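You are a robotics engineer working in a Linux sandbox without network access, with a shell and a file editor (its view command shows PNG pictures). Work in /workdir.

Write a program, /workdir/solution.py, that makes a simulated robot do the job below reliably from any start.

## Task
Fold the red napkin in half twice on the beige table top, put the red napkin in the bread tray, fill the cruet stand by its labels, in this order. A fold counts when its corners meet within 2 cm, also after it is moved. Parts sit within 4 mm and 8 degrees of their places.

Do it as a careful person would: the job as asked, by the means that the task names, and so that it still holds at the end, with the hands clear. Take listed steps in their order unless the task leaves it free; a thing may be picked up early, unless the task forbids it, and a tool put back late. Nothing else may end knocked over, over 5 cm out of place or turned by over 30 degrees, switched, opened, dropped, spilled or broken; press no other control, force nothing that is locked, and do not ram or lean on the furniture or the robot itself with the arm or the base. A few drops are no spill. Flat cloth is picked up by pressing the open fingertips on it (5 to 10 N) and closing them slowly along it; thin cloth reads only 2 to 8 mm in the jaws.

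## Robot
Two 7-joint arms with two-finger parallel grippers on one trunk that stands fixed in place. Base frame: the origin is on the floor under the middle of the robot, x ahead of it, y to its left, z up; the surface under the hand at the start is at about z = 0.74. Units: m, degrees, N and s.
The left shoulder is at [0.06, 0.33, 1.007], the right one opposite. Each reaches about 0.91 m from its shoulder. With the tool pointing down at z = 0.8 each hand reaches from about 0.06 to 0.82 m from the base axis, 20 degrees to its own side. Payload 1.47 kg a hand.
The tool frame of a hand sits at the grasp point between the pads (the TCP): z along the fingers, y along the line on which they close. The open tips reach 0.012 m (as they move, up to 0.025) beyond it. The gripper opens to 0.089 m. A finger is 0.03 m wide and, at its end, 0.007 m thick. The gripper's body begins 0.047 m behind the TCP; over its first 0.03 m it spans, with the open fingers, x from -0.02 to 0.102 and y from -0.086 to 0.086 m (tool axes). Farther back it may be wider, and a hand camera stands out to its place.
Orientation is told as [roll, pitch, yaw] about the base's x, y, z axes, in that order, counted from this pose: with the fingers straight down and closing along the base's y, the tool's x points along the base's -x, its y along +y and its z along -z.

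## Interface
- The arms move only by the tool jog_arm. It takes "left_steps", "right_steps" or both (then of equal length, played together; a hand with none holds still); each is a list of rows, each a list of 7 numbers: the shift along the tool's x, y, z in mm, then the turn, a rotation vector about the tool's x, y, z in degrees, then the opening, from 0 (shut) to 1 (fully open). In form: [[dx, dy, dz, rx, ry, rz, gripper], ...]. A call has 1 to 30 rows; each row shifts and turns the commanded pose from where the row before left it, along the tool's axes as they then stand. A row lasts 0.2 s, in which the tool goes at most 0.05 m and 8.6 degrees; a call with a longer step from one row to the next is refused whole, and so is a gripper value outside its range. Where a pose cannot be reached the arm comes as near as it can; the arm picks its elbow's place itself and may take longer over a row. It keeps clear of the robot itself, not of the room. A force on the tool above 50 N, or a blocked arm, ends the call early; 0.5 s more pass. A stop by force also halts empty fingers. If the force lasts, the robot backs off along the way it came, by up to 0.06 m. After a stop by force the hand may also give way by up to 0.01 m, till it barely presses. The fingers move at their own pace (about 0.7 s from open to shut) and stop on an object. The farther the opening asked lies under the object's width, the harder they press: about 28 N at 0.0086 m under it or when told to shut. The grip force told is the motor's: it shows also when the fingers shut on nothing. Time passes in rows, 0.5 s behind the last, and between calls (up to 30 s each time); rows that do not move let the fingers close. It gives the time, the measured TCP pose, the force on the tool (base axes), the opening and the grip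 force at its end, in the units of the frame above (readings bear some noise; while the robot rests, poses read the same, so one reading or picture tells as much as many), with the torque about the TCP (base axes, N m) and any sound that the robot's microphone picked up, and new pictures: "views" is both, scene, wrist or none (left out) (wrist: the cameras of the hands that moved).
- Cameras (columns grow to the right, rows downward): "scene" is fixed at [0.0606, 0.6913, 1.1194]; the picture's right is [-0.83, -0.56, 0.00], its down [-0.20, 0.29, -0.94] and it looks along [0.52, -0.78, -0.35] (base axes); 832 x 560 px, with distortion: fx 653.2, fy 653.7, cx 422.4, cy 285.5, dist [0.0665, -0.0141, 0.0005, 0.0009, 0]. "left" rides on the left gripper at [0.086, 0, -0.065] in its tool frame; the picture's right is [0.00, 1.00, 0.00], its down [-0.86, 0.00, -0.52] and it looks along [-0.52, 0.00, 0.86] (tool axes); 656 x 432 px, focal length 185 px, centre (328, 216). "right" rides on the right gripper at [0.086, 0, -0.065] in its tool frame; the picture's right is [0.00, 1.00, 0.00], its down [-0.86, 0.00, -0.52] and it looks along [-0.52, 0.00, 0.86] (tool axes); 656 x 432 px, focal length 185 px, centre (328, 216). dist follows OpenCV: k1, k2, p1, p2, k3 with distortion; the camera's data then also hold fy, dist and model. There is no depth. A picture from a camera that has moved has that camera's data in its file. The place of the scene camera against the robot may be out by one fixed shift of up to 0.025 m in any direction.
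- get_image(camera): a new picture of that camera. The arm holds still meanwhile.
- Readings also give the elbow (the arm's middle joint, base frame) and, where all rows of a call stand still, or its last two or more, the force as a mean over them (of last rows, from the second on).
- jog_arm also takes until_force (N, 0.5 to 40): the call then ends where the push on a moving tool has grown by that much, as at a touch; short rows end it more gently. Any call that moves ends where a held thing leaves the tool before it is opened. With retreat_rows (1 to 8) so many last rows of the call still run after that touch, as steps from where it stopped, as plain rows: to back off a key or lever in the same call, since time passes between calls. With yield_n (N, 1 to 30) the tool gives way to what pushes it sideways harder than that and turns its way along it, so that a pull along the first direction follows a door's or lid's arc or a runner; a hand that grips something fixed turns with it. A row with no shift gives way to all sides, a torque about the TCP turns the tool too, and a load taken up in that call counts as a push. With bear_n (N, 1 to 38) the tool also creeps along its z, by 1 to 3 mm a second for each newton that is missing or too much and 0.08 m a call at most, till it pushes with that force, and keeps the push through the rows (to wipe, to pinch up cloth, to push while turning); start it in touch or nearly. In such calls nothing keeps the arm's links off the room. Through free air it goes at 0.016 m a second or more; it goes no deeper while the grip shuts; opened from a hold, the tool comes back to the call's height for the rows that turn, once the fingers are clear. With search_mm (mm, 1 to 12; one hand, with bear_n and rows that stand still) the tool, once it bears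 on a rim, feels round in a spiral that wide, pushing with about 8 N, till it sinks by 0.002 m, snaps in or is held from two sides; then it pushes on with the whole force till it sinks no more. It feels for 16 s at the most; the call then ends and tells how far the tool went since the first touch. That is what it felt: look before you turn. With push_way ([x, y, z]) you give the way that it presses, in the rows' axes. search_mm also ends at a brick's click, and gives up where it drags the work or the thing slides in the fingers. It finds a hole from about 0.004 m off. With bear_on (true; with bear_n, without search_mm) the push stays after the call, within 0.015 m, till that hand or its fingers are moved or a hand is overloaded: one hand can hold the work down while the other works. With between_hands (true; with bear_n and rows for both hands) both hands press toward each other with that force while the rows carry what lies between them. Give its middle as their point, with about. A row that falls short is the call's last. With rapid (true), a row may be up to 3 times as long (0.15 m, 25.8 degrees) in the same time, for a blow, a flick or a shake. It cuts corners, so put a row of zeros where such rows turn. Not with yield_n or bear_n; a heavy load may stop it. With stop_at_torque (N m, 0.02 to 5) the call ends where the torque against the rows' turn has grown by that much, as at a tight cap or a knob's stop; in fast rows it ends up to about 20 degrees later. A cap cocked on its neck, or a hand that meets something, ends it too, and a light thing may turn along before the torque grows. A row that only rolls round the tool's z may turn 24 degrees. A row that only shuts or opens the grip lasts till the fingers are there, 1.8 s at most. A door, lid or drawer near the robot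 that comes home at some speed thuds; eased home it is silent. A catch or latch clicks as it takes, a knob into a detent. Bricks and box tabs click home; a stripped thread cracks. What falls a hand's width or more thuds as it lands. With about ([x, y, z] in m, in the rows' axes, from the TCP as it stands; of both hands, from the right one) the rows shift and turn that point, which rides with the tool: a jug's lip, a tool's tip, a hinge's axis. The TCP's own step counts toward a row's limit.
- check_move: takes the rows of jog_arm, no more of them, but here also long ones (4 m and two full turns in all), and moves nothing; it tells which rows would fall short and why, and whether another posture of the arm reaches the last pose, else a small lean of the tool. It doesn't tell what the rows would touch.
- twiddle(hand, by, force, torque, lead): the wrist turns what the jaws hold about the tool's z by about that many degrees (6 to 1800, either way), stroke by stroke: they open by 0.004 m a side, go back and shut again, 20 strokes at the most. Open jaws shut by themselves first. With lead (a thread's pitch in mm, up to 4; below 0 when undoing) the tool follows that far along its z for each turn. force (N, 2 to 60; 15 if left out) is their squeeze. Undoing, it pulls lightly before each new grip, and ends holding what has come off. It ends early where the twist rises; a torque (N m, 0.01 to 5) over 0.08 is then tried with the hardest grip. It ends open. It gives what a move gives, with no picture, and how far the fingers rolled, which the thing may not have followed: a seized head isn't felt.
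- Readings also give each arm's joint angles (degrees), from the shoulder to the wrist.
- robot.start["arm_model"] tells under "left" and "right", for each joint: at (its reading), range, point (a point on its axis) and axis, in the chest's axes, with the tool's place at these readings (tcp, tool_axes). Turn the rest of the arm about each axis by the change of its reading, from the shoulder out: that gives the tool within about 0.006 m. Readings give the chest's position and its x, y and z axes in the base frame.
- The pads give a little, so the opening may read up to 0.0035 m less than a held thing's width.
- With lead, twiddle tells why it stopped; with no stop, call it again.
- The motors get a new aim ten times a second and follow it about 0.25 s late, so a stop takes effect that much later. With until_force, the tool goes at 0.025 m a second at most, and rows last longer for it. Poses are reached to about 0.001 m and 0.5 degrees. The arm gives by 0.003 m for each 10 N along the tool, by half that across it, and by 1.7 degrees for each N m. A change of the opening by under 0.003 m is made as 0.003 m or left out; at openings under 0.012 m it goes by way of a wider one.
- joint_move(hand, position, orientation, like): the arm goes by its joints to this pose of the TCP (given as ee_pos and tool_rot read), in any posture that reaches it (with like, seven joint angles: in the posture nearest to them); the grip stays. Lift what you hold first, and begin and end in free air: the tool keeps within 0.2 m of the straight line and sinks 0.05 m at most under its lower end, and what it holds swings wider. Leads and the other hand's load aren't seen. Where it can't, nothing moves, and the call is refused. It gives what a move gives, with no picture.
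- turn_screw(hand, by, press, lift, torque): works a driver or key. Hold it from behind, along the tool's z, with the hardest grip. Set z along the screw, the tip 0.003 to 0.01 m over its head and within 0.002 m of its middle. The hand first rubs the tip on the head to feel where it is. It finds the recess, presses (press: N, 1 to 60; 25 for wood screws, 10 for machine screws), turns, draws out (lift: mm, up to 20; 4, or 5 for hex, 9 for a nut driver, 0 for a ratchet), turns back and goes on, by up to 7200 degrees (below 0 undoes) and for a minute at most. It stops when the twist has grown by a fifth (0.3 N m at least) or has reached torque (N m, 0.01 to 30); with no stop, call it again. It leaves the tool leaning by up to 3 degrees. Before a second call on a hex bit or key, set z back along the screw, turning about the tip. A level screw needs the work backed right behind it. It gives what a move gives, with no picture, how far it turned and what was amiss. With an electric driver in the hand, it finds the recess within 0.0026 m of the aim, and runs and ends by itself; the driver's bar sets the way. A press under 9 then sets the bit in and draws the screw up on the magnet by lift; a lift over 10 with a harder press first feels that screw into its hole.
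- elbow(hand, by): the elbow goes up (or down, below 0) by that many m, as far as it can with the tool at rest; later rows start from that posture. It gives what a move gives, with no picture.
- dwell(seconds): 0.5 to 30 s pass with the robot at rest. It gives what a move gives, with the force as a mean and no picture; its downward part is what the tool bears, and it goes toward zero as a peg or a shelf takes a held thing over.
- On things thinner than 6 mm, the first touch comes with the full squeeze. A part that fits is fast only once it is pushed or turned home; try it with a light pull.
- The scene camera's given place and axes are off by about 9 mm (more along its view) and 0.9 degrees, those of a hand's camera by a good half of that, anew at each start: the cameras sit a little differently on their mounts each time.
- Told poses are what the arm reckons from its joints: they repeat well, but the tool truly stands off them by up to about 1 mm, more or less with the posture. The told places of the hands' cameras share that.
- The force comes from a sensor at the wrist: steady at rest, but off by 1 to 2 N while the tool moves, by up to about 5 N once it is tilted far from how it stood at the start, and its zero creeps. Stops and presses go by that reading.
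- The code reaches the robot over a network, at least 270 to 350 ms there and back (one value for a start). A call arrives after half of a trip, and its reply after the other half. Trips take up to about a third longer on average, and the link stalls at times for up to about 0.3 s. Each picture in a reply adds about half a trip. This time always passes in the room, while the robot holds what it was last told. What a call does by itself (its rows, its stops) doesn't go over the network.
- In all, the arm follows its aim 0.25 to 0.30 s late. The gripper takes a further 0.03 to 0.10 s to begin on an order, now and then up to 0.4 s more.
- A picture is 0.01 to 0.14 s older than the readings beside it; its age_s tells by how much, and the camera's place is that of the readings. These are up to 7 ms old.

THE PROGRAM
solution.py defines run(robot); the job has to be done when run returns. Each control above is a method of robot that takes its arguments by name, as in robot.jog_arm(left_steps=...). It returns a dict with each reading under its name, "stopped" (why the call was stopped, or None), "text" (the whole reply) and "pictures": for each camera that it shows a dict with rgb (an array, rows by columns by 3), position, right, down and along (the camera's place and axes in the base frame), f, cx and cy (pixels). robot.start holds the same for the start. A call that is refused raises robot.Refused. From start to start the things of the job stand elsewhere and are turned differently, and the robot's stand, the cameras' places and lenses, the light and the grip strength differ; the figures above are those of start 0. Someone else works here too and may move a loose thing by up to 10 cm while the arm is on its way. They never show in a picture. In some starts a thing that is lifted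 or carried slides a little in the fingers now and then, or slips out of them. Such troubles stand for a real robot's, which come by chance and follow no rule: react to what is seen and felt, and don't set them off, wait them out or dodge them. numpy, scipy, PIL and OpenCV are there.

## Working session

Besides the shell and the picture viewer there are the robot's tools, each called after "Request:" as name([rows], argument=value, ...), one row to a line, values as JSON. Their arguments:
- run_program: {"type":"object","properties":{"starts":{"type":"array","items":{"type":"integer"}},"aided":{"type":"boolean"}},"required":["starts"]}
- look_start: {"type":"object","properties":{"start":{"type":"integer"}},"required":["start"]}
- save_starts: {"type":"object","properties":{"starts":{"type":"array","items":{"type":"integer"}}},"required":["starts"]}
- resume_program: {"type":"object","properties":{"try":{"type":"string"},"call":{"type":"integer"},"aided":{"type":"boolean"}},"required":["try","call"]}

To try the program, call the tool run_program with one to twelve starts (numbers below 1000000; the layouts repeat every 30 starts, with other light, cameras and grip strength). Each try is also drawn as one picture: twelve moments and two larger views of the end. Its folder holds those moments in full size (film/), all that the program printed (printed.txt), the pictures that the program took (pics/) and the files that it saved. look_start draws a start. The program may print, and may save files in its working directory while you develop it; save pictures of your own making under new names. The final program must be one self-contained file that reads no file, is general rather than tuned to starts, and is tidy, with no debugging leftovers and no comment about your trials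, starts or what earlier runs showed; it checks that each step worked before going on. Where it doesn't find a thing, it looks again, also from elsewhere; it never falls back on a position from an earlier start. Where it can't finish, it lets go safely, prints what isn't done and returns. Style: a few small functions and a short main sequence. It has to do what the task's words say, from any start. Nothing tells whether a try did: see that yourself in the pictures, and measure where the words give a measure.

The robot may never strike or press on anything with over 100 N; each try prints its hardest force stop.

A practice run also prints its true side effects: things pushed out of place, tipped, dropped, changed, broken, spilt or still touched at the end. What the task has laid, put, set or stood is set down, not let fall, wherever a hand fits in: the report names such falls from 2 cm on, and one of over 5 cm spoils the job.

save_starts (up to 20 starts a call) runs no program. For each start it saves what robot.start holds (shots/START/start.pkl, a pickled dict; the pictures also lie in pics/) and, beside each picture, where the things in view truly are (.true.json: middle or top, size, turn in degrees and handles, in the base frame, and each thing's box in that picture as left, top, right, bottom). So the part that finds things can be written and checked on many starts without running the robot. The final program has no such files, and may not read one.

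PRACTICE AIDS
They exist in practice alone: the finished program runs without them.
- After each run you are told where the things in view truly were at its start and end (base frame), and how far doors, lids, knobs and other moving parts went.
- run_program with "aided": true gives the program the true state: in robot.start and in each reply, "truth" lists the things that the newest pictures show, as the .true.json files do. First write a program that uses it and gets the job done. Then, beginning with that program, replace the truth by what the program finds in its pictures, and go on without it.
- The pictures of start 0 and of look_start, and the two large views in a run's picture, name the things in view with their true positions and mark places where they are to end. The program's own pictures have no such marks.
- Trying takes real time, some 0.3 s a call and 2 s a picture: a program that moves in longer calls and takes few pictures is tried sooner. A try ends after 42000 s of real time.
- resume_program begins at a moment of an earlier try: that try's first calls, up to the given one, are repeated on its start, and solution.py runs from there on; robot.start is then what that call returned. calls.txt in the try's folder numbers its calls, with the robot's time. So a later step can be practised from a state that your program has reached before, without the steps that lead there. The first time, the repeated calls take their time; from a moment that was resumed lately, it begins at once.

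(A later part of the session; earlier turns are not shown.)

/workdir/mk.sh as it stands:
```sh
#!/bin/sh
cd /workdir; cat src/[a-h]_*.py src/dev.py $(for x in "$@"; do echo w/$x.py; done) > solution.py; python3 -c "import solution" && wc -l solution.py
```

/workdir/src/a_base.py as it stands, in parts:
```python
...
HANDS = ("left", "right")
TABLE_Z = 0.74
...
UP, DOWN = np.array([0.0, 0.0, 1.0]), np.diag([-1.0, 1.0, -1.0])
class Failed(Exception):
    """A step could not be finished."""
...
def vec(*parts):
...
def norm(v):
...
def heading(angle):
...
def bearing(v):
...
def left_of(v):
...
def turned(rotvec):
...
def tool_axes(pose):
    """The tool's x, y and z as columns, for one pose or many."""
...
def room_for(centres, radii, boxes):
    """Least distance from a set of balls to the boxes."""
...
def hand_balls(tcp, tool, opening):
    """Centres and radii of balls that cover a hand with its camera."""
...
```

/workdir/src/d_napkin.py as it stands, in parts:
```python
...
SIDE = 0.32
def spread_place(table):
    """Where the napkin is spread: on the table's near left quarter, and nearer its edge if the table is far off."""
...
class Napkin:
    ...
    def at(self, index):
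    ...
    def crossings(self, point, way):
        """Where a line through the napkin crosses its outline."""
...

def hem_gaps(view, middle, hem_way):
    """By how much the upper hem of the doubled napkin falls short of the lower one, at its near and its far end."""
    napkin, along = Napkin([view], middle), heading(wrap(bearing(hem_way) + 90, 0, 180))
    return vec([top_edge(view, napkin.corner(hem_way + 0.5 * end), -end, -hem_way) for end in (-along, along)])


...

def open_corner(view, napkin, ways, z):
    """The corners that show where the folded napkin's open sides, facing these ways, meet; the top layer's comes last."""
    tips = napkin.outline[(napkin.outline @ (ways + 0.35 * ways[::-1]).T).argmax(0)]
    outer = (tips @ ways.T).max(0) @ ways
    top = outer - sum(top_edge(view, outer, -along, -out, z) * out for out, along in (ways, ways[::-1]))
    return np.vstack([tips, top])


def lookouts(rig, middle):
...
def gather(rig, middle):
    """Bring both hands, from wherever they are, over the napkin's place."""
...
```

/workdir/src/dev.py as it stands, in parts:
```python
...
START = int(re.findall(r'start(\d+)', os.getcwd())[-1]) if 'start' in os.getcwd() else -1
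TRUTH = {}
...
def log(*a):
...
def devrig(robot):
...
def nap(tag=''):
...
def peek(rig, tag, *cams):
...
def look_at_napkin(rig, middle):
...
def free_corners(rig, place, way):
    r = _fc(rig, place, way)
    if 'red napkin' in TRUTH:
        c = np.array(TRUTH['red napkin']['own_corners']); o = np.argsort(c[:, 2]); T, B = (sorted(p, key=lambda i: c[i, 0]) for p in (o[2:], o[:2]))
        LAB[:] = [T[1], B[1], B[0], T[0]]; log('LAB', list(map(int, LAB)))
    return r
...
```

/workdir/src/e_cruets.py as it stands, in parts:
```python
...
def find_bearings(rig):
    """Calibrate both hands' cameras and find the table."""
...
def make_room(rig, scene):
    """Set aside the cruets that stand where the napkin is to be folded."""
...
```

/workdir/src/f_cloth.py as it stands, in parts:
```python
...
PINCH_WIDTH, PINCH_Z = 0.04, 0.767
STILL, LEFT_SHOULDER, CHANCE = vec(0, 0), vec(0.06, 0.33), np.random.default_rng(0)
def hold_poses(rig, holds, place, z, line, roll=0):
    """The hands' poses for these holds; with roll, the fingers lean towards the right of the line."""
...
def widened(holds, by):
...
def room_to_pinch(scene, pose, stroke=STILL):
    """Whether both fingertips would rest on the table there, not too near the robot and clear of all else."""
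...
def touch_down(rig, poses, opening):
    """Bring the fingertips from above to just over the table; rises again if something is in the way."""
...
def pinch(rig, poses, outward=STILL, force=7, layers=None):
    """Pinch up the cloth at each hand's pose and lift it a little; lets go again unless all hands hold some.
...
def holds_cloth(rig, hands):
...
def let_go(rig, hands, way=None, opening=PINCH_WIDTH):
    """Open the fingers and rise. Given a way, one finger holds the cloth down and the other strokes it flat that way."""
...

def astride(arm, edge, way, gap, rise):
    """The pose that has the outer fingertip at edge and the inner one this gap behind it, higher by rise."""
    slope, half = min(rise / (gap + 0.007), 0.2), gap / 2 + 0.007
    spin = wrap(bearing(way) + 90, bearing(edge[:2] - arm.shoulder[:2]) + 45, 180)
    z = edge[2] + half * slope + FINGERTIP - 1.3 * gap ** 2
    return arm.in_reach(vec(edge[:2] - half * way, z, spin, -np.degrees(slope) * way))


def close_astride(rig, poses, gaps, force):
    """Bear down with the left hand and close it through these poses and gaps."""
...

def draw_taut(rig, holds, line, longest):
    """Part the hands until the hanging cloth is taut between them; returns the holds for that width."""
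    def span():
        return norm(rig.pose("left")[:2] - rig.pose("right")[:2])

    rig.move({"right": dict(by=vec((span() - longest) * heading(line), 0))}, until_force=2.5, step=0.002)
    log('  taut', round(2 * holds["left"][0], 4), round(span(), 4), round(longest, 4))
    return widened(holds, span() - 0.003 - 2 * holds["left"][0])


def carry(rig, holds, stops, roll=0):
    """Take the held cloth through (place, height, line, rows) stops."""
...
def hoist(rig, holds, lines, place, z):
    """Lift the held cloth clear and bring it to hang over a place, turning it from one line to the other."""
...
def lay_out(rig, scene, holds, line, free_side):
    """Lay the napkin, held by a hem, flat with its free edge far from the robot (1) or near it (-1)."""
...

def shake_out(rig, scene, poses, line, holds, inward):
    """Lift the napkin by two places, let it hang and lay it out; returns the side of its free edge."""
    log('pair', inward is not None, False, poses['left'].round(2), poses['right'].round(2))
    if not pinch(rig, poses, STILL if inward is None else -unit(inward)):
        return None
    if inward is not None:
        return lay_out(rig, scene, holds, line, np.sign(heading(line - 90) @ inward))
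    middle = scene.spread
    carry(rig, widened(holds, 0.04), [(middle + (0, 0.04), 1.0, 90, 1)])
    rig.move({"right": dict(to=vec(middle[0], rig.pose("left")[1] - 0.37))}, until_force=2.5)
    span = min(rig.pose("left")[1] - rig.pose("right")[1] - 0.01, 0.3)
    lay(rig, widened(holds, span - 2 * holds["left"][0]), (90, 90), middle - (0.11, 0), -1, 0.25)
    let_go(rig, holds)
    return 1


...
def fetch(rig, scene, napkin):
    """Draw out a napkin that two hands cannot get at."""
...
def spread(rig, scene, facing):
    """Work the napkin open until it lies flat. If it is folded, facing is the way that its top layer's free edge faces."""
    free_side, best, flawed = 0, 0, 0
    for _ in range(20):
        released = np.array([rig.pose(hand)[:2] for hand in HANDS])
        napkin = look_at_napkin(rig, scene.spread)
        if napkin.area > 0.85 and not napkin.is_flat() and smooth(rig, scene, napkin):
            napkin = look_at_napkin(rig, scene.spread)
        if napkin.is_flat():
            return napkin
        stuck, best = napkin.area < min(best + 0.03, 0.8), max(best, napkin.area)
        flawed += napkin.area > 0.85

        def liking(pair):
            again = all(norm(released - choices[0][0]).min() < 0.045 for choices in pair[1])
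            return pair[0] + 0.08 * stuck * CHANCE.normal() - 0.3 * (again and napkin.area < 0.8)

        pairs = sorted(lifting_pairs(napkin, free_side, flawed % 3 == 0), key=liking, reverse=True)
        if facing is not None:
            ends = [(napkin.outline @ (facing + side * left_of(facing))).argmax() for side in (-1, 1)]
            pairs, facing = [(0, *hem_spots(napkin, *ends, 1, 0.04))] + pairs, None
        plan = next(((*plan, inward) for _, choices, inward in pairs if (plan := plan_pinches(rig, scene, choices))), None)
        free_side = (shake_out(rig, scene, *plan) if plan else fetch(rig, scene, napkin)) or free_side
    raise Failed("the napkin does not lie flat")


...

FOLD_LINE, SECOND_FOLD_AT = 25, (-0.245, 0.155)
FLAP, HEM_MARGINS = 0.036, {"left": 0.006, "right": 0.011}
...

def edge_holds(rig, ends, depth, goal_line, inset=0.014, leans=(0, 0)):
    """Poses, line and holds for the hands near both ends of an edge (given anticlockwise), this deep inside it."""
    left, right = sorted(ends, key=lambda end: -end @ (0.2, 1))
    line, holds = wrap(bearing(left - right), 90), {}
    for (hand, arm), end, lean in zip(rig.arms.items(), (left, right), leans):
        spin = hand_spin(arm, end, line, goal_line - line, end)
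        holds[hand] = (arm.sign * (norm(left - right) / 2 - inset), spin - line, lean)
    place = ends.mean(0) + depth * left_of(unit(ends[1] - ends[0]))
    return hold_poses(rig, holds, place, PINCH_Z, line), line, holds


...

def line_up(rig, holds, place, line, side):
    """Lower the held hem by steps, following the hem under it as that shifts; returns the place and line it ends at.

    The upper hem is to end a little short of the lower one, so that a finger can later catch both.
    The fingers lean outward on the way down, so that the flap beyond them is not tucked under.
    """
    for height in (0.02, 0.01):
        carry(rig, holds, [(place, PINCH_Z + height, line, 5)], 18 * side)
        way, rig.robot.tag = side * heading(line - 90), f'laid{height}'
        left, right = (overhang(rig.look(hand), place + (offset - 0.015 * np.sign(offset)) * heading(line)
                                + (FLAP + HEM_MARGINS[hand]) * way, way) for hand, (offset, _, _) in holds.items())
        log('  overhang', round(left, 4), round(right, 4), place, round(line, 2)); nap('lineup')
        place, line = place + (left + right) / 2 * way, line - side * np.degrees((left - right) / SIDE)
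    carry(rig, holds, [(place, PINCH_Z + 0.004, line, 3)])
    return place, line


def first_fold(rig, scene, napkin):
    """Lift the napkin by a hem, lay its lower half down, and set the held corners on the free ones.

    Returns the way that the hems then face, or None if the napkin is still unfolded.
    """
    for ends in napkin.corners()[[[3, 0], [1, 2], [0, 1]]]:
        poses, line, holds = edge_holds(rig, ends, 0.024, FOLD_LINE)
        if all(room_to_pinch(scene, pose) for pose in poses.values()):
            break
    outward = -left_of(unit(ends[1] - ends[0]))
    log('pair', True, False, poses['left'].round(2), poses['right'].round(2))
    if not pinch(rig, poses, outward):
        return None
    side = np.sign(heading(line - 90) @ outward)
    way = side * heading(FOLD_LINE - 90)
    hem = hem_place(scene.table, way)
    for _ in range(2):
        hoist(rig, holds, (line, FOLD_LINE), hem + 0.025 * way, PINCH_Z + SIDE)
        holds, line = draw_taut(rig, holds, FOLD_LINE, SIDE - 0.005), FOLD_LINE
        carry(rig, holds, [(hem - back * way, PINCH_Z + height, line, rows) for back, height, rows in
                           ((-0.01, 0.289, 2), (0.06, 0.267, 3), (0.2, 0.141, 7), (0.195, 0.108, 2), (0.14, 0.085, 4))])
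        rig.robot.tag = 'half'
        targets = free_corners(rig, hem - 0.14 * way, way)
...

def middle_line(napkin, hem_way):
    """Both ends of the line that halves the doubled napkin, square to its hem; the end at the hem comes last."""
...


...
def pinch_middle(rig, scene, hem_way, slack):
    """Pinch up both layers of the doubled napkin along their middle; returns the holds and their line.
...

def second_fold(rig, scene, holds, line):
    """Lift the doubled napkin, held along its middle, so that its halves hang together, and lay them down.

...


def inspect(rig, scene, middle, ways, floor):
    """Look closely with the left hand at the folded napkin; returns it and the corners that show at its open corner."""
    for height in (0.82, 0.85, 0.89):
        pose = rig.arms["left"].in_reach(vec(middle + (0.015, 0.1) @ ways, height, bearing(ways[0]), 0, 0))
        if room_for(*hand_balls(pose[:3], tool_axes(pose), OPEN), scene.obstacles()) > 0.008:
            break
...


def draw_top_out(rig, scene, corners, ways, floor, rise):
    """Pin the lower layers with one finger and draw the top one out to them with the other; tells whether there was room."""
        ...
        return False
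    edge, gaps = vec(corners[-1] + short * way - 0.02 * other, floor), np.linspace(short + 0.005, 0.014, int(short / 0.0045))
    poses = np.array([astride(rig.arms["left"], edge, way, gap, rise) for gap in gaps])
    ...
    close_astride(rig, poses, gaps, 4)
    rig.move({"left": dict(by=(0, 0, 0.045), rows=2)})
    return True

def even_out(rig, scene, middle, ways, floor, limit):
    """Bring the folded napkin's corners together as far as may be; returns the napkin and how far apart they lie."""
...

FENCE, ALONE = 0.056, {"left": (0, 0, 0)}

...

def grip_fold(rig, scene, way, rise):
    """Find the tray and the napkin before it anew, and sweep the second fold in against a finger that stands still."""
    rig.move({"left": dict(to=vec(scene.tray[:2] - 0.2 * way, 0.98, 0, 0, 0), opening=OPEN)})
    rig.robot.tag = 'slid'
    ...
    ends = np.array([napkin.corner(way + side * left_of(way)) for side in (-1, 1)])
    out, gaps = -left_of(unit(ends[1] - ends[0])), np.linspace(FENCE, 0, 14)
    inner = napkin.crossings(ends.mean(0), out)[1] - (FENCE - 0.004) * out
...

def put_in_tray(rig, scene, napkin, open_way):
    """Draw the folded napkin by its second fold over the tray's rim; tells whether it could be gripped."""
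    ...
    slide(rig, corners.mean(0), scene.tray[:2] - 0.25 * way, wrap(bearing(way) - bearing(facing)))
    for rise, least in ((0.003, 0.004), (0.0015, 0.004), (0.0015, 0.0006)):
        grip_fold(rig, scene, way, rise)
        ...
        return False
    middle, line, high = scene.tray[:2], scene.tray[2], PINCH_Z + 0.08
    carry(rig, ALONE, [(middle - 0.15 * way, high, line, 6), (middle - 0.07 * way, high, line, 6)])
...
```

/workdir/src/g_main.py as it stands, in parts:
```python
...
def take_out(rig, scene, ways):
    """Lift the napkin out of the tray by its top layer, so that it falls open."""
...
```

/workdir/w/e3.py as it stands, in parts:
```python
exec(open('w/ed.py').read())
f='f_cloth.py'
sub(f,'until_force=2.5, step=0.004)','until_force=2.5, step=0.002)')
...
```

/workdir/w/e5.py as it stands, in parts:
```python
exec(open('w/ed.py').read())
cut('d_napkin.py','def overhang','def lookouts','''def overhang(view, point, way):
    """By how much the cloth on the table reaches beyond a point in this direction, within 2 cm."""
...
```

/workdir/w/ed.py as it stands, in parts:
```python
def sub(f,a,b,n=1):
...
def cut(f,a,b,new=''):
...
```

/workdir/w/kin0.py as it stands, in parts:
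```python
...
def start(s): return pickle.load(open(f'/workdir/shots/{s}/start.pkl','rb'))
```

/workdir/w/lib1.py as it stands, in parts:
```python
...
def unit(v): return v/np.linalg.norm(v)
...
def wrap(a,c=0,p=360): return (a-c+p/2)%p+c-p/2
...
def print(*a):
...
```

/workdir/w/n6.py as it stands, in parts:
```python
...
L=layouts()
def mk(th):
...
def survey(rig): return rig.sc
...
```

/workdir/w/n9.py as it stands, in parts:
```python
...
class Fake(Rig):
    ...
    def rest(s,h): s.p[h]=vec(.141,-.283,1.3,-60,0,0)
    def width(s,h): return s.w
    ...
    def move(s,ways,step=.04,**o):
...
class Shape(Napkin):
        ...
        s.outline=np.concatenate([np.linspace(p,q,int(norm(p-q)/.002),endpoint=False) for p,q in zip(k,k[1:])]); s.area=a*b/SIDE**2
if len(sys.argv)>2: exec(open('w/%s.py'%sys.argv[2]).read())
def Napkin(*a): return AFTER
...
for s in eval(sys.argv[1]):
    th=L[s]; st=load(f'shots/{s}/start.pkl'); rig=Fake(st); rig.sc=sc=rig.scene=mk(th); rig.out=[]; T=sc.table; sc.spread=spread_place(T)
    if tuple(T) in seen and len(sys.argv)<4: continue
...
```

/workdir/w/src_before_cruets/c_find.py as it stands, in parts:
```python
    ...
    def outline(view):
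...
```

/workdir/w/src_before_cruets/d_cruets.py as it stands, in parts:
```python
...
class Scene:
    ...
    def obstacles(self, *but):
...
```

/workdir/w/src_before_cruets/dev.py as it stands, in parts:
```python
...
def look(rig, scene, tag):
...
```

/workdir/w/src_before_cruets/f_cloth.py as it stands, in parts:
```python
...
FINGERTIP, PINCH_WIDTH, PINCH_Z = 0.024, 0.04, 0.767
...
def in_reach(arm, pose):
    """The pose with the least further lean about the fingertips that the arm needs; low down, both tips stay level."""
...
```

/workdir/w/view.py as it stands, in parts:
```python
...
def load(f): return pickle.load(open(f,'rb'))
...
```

View /workdir/w/a.jpg

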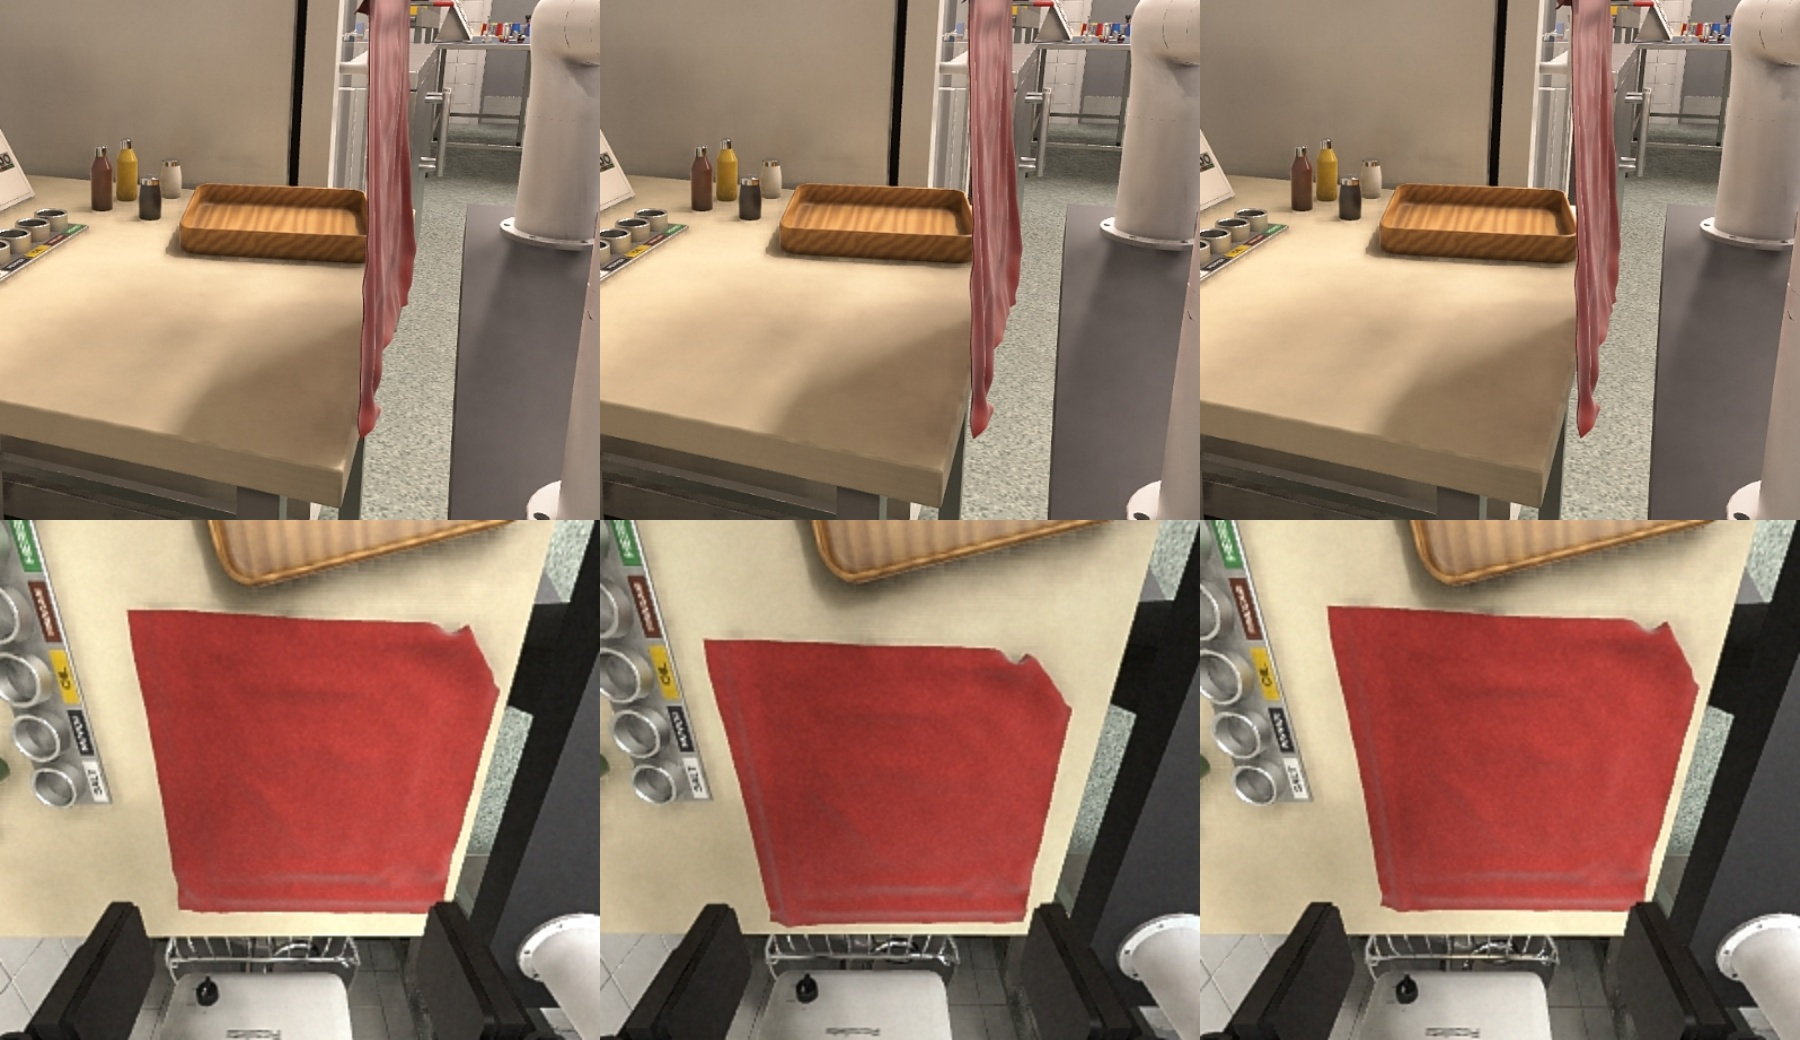

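```bash
cd /workdir; cp -r src src_034; cat > /tmp/e2.py <<'EOF'
exec(open('w/ed.py').read())
F='f_cloth.py'
s=open('src/f_cloth.py').read(); d=open('src/d_napkin.py').read()
def part(t,a,b): i=t.index(a); return t[i:t.index(b,i)]
mid=part(d,'def hem_gaps(','def open_corner(')+part(s,'def middle_line(','def inspect(').replace('def second_fold(','def second_mid(')
open('w/mid.py','w').write('LANDING = [(0.19, 0.14, 2), (0.14, 0.125, 2), (0.085, 0.085, 3), (0.015, 0.02, 5), (0, 0.006, 2)]; SECOND_FOLD_AT = (-0.245, 0.155)\n'+mid)
cut('d_napkin.py','def hem_gaps(','def open_corner(')
cut(F,'def astride(','def draw_taut(','''def close_astride(rig, poses, way, gaps, rise, still, force):
    """Bear down and close the fingers through these gaps, with the outer one, towards way, lower by rise.

    The outer finger (still = 1) or the inner one (-1) stays at the place of its hand's pose.
    """
    slopes = np.minimum(rise / (gaps + 0.007), 0.2)
    shifts = np.c_[np.outer(FINGERTIP * slopes - still * gaps / 2, way), (gaps / 2 + 0.007) * slopes - 1.3 * gaps ** 2,
                   0 * gaps, -np.outer(np.degrees(slopes), way)]
    if touch_down(rig, {hand: pose + shifts[0] + (0, 0, 0.004, 0, 0, 0) for hand, pose in poses.items()}, gaps[0]):
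        rig.move({hand: [dict(rows=6), *(dict(by=step[:3], lean=pose[4:] + shift[4:], opening=gap) for step, shift, gap
                                         in zip(np.diff(shifts, axis=0), shifts[1:], gaps[1:])), dict(rows=2)]
                  for hand, pose in poses.items()}, bear_n=force)
    log('  ASTRIDE', *[(h, round(1000 * (rig.pose(h)[2] - p[2] - shifts[-1, 2]), 1), rig.reading[h + '_wrist_force'], rig.width(h)) for h, p in poses.items()])


def sweep_up(rig, poses, outward, depth, rise, least):
    """Grip all layers at an edge: the inner finger stands this deep inside it and the outer one sweeps in over the table.

    Lets go again unless the jaws of all hands then read at least least.
    """
    close_astride(rig, poses, outward, np.linspace(depth + 0.005, 0, 14), rise, -1, 10)
    rig.move({hand: dict(opening=0) for hand in poses})
    peek(rig, 'swept', *poses)
    if all(least < rig.width(hand) < 0.02 for hand in poses):
        return True
    let_go(rig, poses, outward, depth)
    return False


''')
sub(F,'''def shake_out(rig, scene, poses, line, holds, inward):
    """Lift the napkin by two places, let it hang and lay it out; returns the side of its free edge."""
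''','''def shake_out(rig, scene, poses, line, holds, inward, face):
    """Lift the napkin by two places and lay it out, with face -1 the other side up; returns the side of its free edge."""
''')
sub(F,"np.sign(heading(line - 90) @ inward))","face * np.sign(heading(line - 90) @ inward))")
sub(F,'''    free_side, best, flawed = 0, 0, 0
''','''    free_side, best, flawed, misses = 0, 0, 0, 0
''')
sub(F,'''        free_side = (shake_out(rig, scene, *plan) if plan else fetch(rig, scene, napkin)) or free_side
''','''        face = -1 if napkin.area > 0.9 and flawed % 4 == 3 else 1
        side = shake_out(rig, scene, *plan, face) if plan and misses < 2 else fetch(rig, scene, napkin)
        free_side, misses = (side, 0) if side else (free_side, misses + 1)
''')
cut(F,'FOLD_LINE, SECOND_FOLD_AT','def edge_holds(','''FOLD_LINE, HEM_MARGINS = 25, {"left": 0, "right": 0}
FLAP, END_DEPTH = 0.036, 0.047


def hem_place(table, way):
    """Where the middle of the hems is to lie, facing this way, for the doubled napkin to be on the table and in reach."""
    return table + ((-0.194, min(0.27, 0.343 - table[1])) if way[1] > 0 else (-0.139, min(0.12, 0.145 - table[1])))


''')
cut(F,'def line_up(','def inspect(','''def line_up(rig, holds, place, line, side, flap):
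    """Lower the held edge by steps, following the edge under it as that shifts; returns the place and line it ends at.

    The fingers lean outward on the way down, so that the flap beyond them is not tucked under.
    """
    for height in (0.02, 0.01):
        carry(rig, holds, [(place, PINCH_Z + height, line, 5)], 18 * side)
        way, rig.robot.tag = side * heading(line - 90), f'laid{height}'
        left, right = (overhang(rig.look(hand), place + (offset - 0.015 * np.sign(offset)) * heading(line)
                                + (flap + HEM_MARGINS[hand]) * way, way) for hand, (offset, _, _) in holds.items())
        log('  overhang', round(left, 4), round(right, 4), place, round(line, 2)); nap('lineup')
        place, line = place + (left + right) / 2 * way, line - side * np.degrees((left - right) / (2 * holds["left"][0] + 0.03))
    carry(rig, holds, [(place, PINCH_Z + 0.004, line, 3)])
    return place, line


def fold_over(rig, scene, holds, line, way, edge, width, flap):
    """Lift cloth that is held by an edge, lay its lower half down, and set the held corners on the free ones.

    The edge is to end at this place and face this way; flap is how far it reaches beyond the fingers.
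    Returns the way that it faces in the end, or None if the lower half would not lie straight.
    """
    goal, longest = wrap(bearing(way) + 90, 90, 180), 2.06 * holds["left"][0] + 0.006
    side = np.sign(heading(goal - 90) @ way)
    for _ in range(2):
        hoist(rig, holds, (line, goal), edge + 0.025 * way, PINCH_Z + SIDE)
        holds, line = draw_taut(rig, holds, goal, longest), goal
        carry(rig, holds, [(edge - back * way, PINCH_Z + height, line, rows) for back, height, rows in
                           ((-0.01, 0.289, 2), (0.06, 0.267, 3), (0.2, 0.141, 7), (0.195, 0.108, 2), (0.14, 0.085, 4))])
        rig.robot.tag = 'half'
        targets = free_corners(rig, edge - 0.14 * way, way)
        log('targets', targets.round(3).tolist(), 'span', round(norm(targets[0] - targets[1]), 3), (targets - edge) @ way); nap('half')
        if holds_cloth(rig, holds) and -0.012 < norm(targets[0] - targets[1]) - width < 0.02 and np.ptp(targets @ way) < 0.025:
            break
    else:
        lay_out(rig, scene, holds, line, -side)
        return None
    line = wrap(bearing(targets[0] - targets[1]), goal)
    place = targets.mean(0) - VAR.get('shift', 0) * heading(line) - (flap + 0.005) * side * heading(line - 90)
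    place, line = line_up(rig, holds, place, line, side, flap)
    peek(rig, 'laid', *holds)
    way = side * heading(line - 90)
    let_go(rig, holds, way)
    peek(rig, 'unironed', 'left')
    if touch_down(rig, hold_poses(rig, widened(holds, -0.022 * width / SIDE), place - 0.004 * way, PINCH_Z + 0.002, line), 0.004):
        let_go(rig, holds, way, 0.052)
    return way


def first_fold(rig, scene, napkin):
    """Fold the flat napkin in half by a hem; returns the way that the hems then face, or None."""
    for ends in napkin.corners()[[[3, 0], [1, 2], [0, 1]]]:
        poses, line, holds = edge_holds(rig, ends, 0.024, FOLD_LINE)
        if all(room_to_pinch(scene, pose) for pose in poses.values()):
            break
    outward = -left_of(unit(ends[1] - ends[0]))
    log('pair', True, False, poses['left'].round(2), poses['right'].round(2))
    if not pinch(rig, poses, outward):
        return None
    way = np.sign(heading(line - 90) @ outward) * heading(FOLD_LINE - 90)
    return fold_over(rig, scene, holds, line, way, hem_place(scene.table, way), SIDE, FLAP)


def hem_gap(rig, hem_way):
    """How far apart the corners lie after the first fold, at the worse end; each hand looks at the end below it."""
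    rig.move({hand: dict(by=vec(0.03 * hem_way, 0), opening=0.004) for hand in HANDS})
    middle, gaps = (rig.pose("left") + rig.pose("right"))[:2] / 2, []
    for hand in HANDS:
        rig.robot.tag = 'hems'
        view, ways = rig.look(hand), np.array([unit(rig.pose(hand)[:2] - middle), hem_way])
        corners = open_corner(view, Napkin([view], middle), ways, TABLE_Z + 0.002)
        gaps.append(norm(corners[:, None] - corners).max())
        log('HEMGAP', hand, round(1000 * gaps[-1]), ((corners - corners[-1]) @ ways.T * 1000).round().tolist()); state('hem', ways)
    return max(gaps)


def second_fold(rig, scene):
    """Fold the doubled napkin in half by both layers of one end; returns the way that the ends then face, or None."""
    for rise in (0.001, 0.002, 0):
        napkin = look_at_napkin(rig, scene.spread)
        for ends in napkin.corners()[[[3, 0], [1, 2]]]:
            outward = -left_of(unit(ends[1] - ends[0]))
            poses, line, holds = edge_holds(rig, ends, END_DEPTH, FOLD_LINE + 90, 0.017, (-4, 4), TABLE_Z + FINGERTIP)
            if all(room_to_pinch(scene, pose, 0.035 * outward) for pose in poses.values()):
                break
        if 0.43 < napkin.area < 0.58 and sweep_up(rig, poses, outward, END_DEPTH, VAR.get('rise', rise), 0.0022):
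            way = np.sign(outward[0]) * heading(FOLD_LINE)
            return fold_over(rig, scene, holds, line, way, scene.table + QUARTER_AT + SIDE / 4 * way, SIDE / 2 - 0.008, END_DEPTH - 0.006)
    return None


''')
sub(F,"FLAP, END_DEPTH = 0.036, 0.047","FLAP, END_DEPTH, QUARTER_AT = 0.036, 0.047, (-0.185, 0.18)")
sub(F,"inset=0.014, leans=(0, 0)):","inset=0.014, leans=(0, 0), z=PINCH_Z):")
sub(F,"return hold_poses(rig, holds, place, PINCH_Z, line), line, holds","return hold_poses(rig, holds, place, z, line), line, holds")
sub(F,'''    for height in (0.82, 0.85, 0.89):
        pose = rig.arms["left"].in_reach(vec(middle + (0.015, 0.1) @ ways, height, bearing(ways[0]), 0, 0))
''','''    place = middle + (0.015, 0.1) @ ways
    for height in (0.82, 0.85, 0.89):
        pose = rig.arms["left"].in_reach(vec(place, height, wrap(bearing(ways[0]), bearing(place - LEFT_SHOULDER)), 0, 0))
''')
cut(F,'    edge, gaps = vec(corners[-1]','    rig.move({"left": dict(by=(0, 0, 0.045), rows=2)})','''    pin = corners[-1] + (short - 0.007) * way - 0.02 * other
    pose = astride(rig, pin, way, floor)
    if room_for(*hand_balls(pose[:3], tool_axes(pose), 0.02), scene.obstacles("tray")) < 0.004:
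        return False
    if floor > TABLE_Z and np.abs(ways @ (pin - scene.tray[:2])).max() > 0.087:
        return False
    close_astride(rig, {"left": pose}, way, np.linspace(short + 0.005, 0.014, int(short / 0.0045)), rise, 1, 4)
''')
sub(F,'def draw_top_out(','''def astride(rig, place, way, floor):
    """The left hand's pose with its shut fingertips on the floor at this place, to open along this way."""
    spin = wrap(bearing(way) + 90, bearing(place - LEFT_SHOULDER) + 45, 180)
    return rig.arms["left"].in_reach(vec(place, floor + FINGERTIP, spin, 0, 0))


def draw_top_out(''')
sub(F,"FENCE, ALONE = 0.056,","FOLD_DEPTH, ALONE = 0.052,")
sub(F,'''def grip_fold(rig, scene, way, rise):
    """Find the tray and the napkin before it anew, and sweep the second fold in against a finger that stands still."""
''','''def grip_fold(rig, scene, way, rise, least):
    """Find the tray and the napkin before it anew, and grip all layers at the second fold; tells whether that worked."""
''')
cut(F,'    out, gaps = -left_of','def put_in_tray(','''    outward = -left_of(unit(ends[1] - ends[0]))
    pose = astride(rig, napkin.crossings(ends.mean(0), outward)[1] - FOLD_DEPTH * outward, outward, TABLE_Z)
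    return sweep_up(rig, {"left": pose}, outward, FOLD_DEPTH, rise, least)


''')
cut(F,'    for rise, least in ((0.003','    middle, line, high','''    if not any(grip_fold(rig, scene, way, *grip) for grip in ((0.003, 0.004), (0.0015, 0.004), (0.0015, 0.0006))):
        return False
''')
EOF
python3 /tmp/e2.py; cat > w/x9.py <<'EOF'
CAP=6600; KIND='mid' if START%100%4==3 else 'drape'
def spread_mm(): c=np.array(TRUTH['red napkin']['own_corners']); return 1000*norm(c[:,None]-c).max()
def f1_mm(): c=np.array(TRUTH['red napkin']['own_corners'])[LAB]; return 1000*max(norm(c[0]-c[1]),norm(c[2]-c[3]))
def timecap(extra=0):
    if time.time()-_t0>CAP+extra: raise Failed('wall cap')
def cycle(rig,sc,facing):
    CNT['c']=CNT.get('c',0)+1; napkin=spread(rig,sc,facing); timecap(-400)
    HEM_MARGINS.update(dict(left=.006,right=.011) if KIND=='mid' else dict(left=0,right=0)); VAR['shift']=.004*(KIND=='mid'); VAR['fold']=1
    hem=first_fold(rig,sc,napkin)
    if hem is None: return None
    gap=hem_gap(rig,hem); log('F1',KIND,round(1000*gap),round(f1_mm()))
    if f1_mm()>26: return hem
    VAR['shift']=0; VAR['fold']=2; VAR['rise']=(.001,.002,.0003)[(START+CNT['c'])%3]; log('F2 start',VAR)
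    if KIND=='mid':
        held=pinch_middle(rig,sc,hem,1.1)
        if not held: return hem
        fold,op=second_mid(rig,sc,*held); middle=fold+.08*op
    else:
        op=second_fold(rig,sc); middle=sc.table+QUARTER_AT
        if op is None: return hem
    ways=np.array([op,left_of(op)*np.sign(left_of(op)@hem)])
    rig.move({h:dict(z=.92) for h in HANDS}); rig.rest('right')
    napkin,gap=even_out(rig,sc,middle,ways,TABLE_Z,.016); log('F2',KIND,round(1000*gap),round(spread_mm())); timecap()
    if spread_mm()>60: gather(rig,sc.spread); return op
    WAYS[0]=ways=ways@turned((sc.tray[2]+90-bearing(ways[0]))*UP)[:2,:2].T
    if not put_in_tray(rig,sc,napkin,op): gather(rig,sc.spread); return ways[0]
    napkin,gap=even_out(rig,sc,sc.tray[:2],ways,TABLE_Z+.004,.016); log('TRAY',KIND,round(1000*gap),round(spread_mm()),'t',rig.reading['time']); timecap(-1500)
    take_out(rig,sc,ways)
def run(robot):
    global WALL
    rig=devrig(robot); spy=rig.robot; WALL=CAP-700
    try:
        spy.tag='cal'; find_bearings(rig)
        sc=make_room(rig,survey(rig)); log('ROOM t',rig.reading['time']); gather(rig,sc.spread); facing=None
        for j in range(9): facing=cycle(rig,sc,facing)
    except Exception: log(traceback.format_exc())
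EOF
python3 - <<'EOF'
s=open('/workdir/src/dev.py').read()
s=s.replace("if 'red napkin' in TRUTH:\n        c = np.array","if 'red napkin' in TRUTH and abs(way[1]) > .7:\n        c = np.array")
open('/workdir/src/dev.py','w').write(s)
EOF
./mk.sh mid x9
cat > w/n9.py.new <<'EOF'
exec(open('w/mid.py').read())
def state(*a): pass
def Napkin(*a): return AFTER
def free_corners(rig,place,way):
    u=rig.p['left'][:2]-rig.p['right'][:2]; h=.161 if norm(u)>.2 else .08; u=unit(u)
    return np.array([place+.14*way+h*u,place+.14*way-h*u])
def overhang(*a): return 0
def lopsided(*a): return vec(.004,.002)
def open_corner(v,n,ways,z): return n.outline.mean(0)+.078*ways.sum(0)-np.array([(0,0),(0,0),SHORT_BY.pop() if SHORT_BY else (0,0)])@ways
VAR={}
def find_tray(v,m,r): return m,1
seen=set()
for s in eval(sys.argv[1]):
    th=L[s]; st=load(f'shots/{s}/start.pkl'); rig=Fake(st); rig.sc=sc=rig.scene=mk(th); rig.out=[]; T=sc.table; sc.spread=spread_place(T); SHORT_BY=[]
    make_room(rig,sc)
    def home(): rig.p=lookouts(rig,spread_place(T))
    def rep(t):
        if rig.bad: print('  ',t,len(rig.bad),*rig.bad[0], '...',*(rig.bad[-1] if len(rig.bad)>1 else ()))
        rig.bad=[]
    def trim(): rig.bad=[b for b in rig.bad if b[1]!='unlevel' and (b[0]=='gap' or int(b[-1].split()[1][1:])<0 or int(b[-1].split()[0][1:])>4)]
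    def lev(): rig.bad=[b for b in rig.bad if b[1]!='unlevel']
    AFTER=sq=Shape(spread_place(T),.322,.322,0)
    home(); hem=first_fold(rig,sc,sq); hem_gap(rig,hem); print(s,T,(sc.tray[:2]-T).round(2),'LR'[int(hem[1]<0)]); rep('F1')
    half=Shape(hem_place(T,hem)-.08*hem,.325,.16,FOLD_LINE); look_at_napkin=lambda *a: half
    home(); op=second_fold(rig,sc); rep('F2')
    AFTER=Shape(T+QUARTER_AT,.15,.155,FOLD_LINE); ways=np.array([op,left_of(op)*np.sign(left_of(op)@hem)]); rig.move({h:dict(z=.92) for h in HANDS}); rig.rest('right')
    SHORT_BY=[(.03,0),(0,.03)]; n,g=even_out(rig,sc,T+QUARTER_AT,ways,TABLE_Z,.016); lev(); rep('nudge'); g>.01 and print('   no room to nudge')
    way=heading(sc.tray[2]-90); ways=ways@turned((sc.tray[2]+90-bearing(ways[0]))*UP)[:2,:2].T
    AFTER=Shape(sc.tray[:2]-.25*way,.155,.15,sc.tray[2]); _w=Fake.width; Fake.width=lambda s,h:.008; put_in_tray(rig,sc,n,op); Fake.width=_w; trim(); rep('in')
    AFTER=Shape(sc.tray[:2],.155,.15,sc.tray[2]); SHORT_BY=[(.03,0),(0,.03)]; n,g=even_out(rig,sc,sc.tray[:2],ways,TABLE_Z+.004,.016); trim(); rep('nudgeT'); g>.01 and print('   no room to nudge in tray')
EOF
python3 - <<'EOF'
s=open('/workdir/w/n9.py').read(); open('/workdir/w/n9.py','w').write(s[:s.index('if len(sys.argv)>2')]+'if len(sys.argv)>2: pass\n'+open('/workdir/w/n9.py.new').read())
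EOF
python3 w/n9.py '[0,1,2,5,11,13,15,17,22,23]' 2>&1 | cut -c1-250
```

```text
1781 solution.py
0 [ 0.66 -0.05] [-0.23 -0.2 ] L
   F2 6 l unlevel [0.36, 0.16, 0.77, 115.0, 6.41, -1.42] ... r unlevel [0.42, 0.04, 0.77, -65.0, 5.73, 7.08]
1 [0.66 0.  ] [-0.22 -0.19] L
   F2 6 l unlevel [0.36, 0.21, 0.77, 115.0, 6.41, -1.42] ... r unlevel [0.42, 0.09, 0.77, -65.0, 5.73, 7.08]
2 [0.61 0.05] [-0.21 -0.14] R
   F2 30 l [-0.33, 0.17, 0.81, 115.0, 2.57, -3.21] q [175.0, 30.0, 138.0] e5 c174 164 ... l [-0.31, 0.18, 0.77, 115.0, 9.11, -0.17] q [175.0, 11.0, 153.0] e21 c172 166
5 [ 0.71 -0.05] [-0.19 -0.15] L
   F2 6 l unlevel [0.41, 0.16, 0.77, 115.0, 6.41, -1.42] ... r unlevel [0.47, 0.04, 0.77, -65.0, 5.73, 7.08]
   nudgeT 8 l [-0.12, -0.09, 0.77, 93.0, -9.99, -0.52] q [30.0, 83.0, 131.0] e9 c205 -28 ... l [-0.09, -0.13, 0.9, 93.0, 5.92, -5.38] q [26.0, 78.0, 135.0] e5 c221 61
11 [ 0.61 -0.05] [-0.17 -0.2 ] L
   F2 6 l unlevel [0.31, 0.16, 0.77, 115.0, 6.41, -1.42] ... r unlevel [0.37, 0.04, 0.77, -65.0, 5.73, 7.08]
   in 3 l [-0.18, -0.25, 0.77, -10.0, 0.0, 0.0] q [31.0, 74.0, 50.0] e9 c84 -26 ... l [-0.18, -0.25, 0.84, -10.0, 0.0, 0.0] q [35.0, 79.0, 50.0] e16 c90 44
   nudgeT 8 l [-0.09, -0.15, 0.77, 80.0, -8.96, 1.58] q [19.0, 87.0, 127.0] e5 c174 -29 ... l [-0.08, -0.17, 0.84, 80.0, -2.81, -2.12] q [28.0, 82.0, 128.0] e6 c166 24
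   no room to nudge in tray
13 [0.56 0.  ] [-0.14 -0.21] R
   F2 7 l unlevel [0.47, 0.3, 0.77, 115.0, -3.03, -5.83] ... l [-0.23, 0.24, 0.82, 115.0, 14.5, -9.79] q [175.0, 17.0, 119.0] e41 c102 94
   no room to nudge in tray
15 [0.66 0.05] [-0.23 -0.2 ] L
   F2 6 l unlevel [0.36, 0.26, 0.77, 115.0, 6.41, -1.42] ... r unlevel [0.42, 0.14, 0.77, -65.0, 5.73, 7.08]
17 [0.71 0.05] [-0.22 -0.18] L
   F2 6 l unlevel [0.41, 0.26, 0.77, 115.0, 6.41, -1.42] ... r unlevel [0.47, 0.14, 0.77, -65.0, 5.73, 7.08]
22 [0.71 0.1 ] [-0.24 -0.13] L
   F2 6 l unlevel [0.41, 0.28, 0.77, 115.0, 6.41, -1.42] ... r unlevel [0.47, 0.16, 0.77, -65.0, 5.73, 7.08]
23 [0.61 0.  ] [-0.22 -0.18] R
   F2 6 l unlevel [0.3, 0.2, 0.77, 115.0, 6.41, -1.42] ... r unlevel [0.36, 0.08, 0.77, -65.0, 5.73, 7.08]
```

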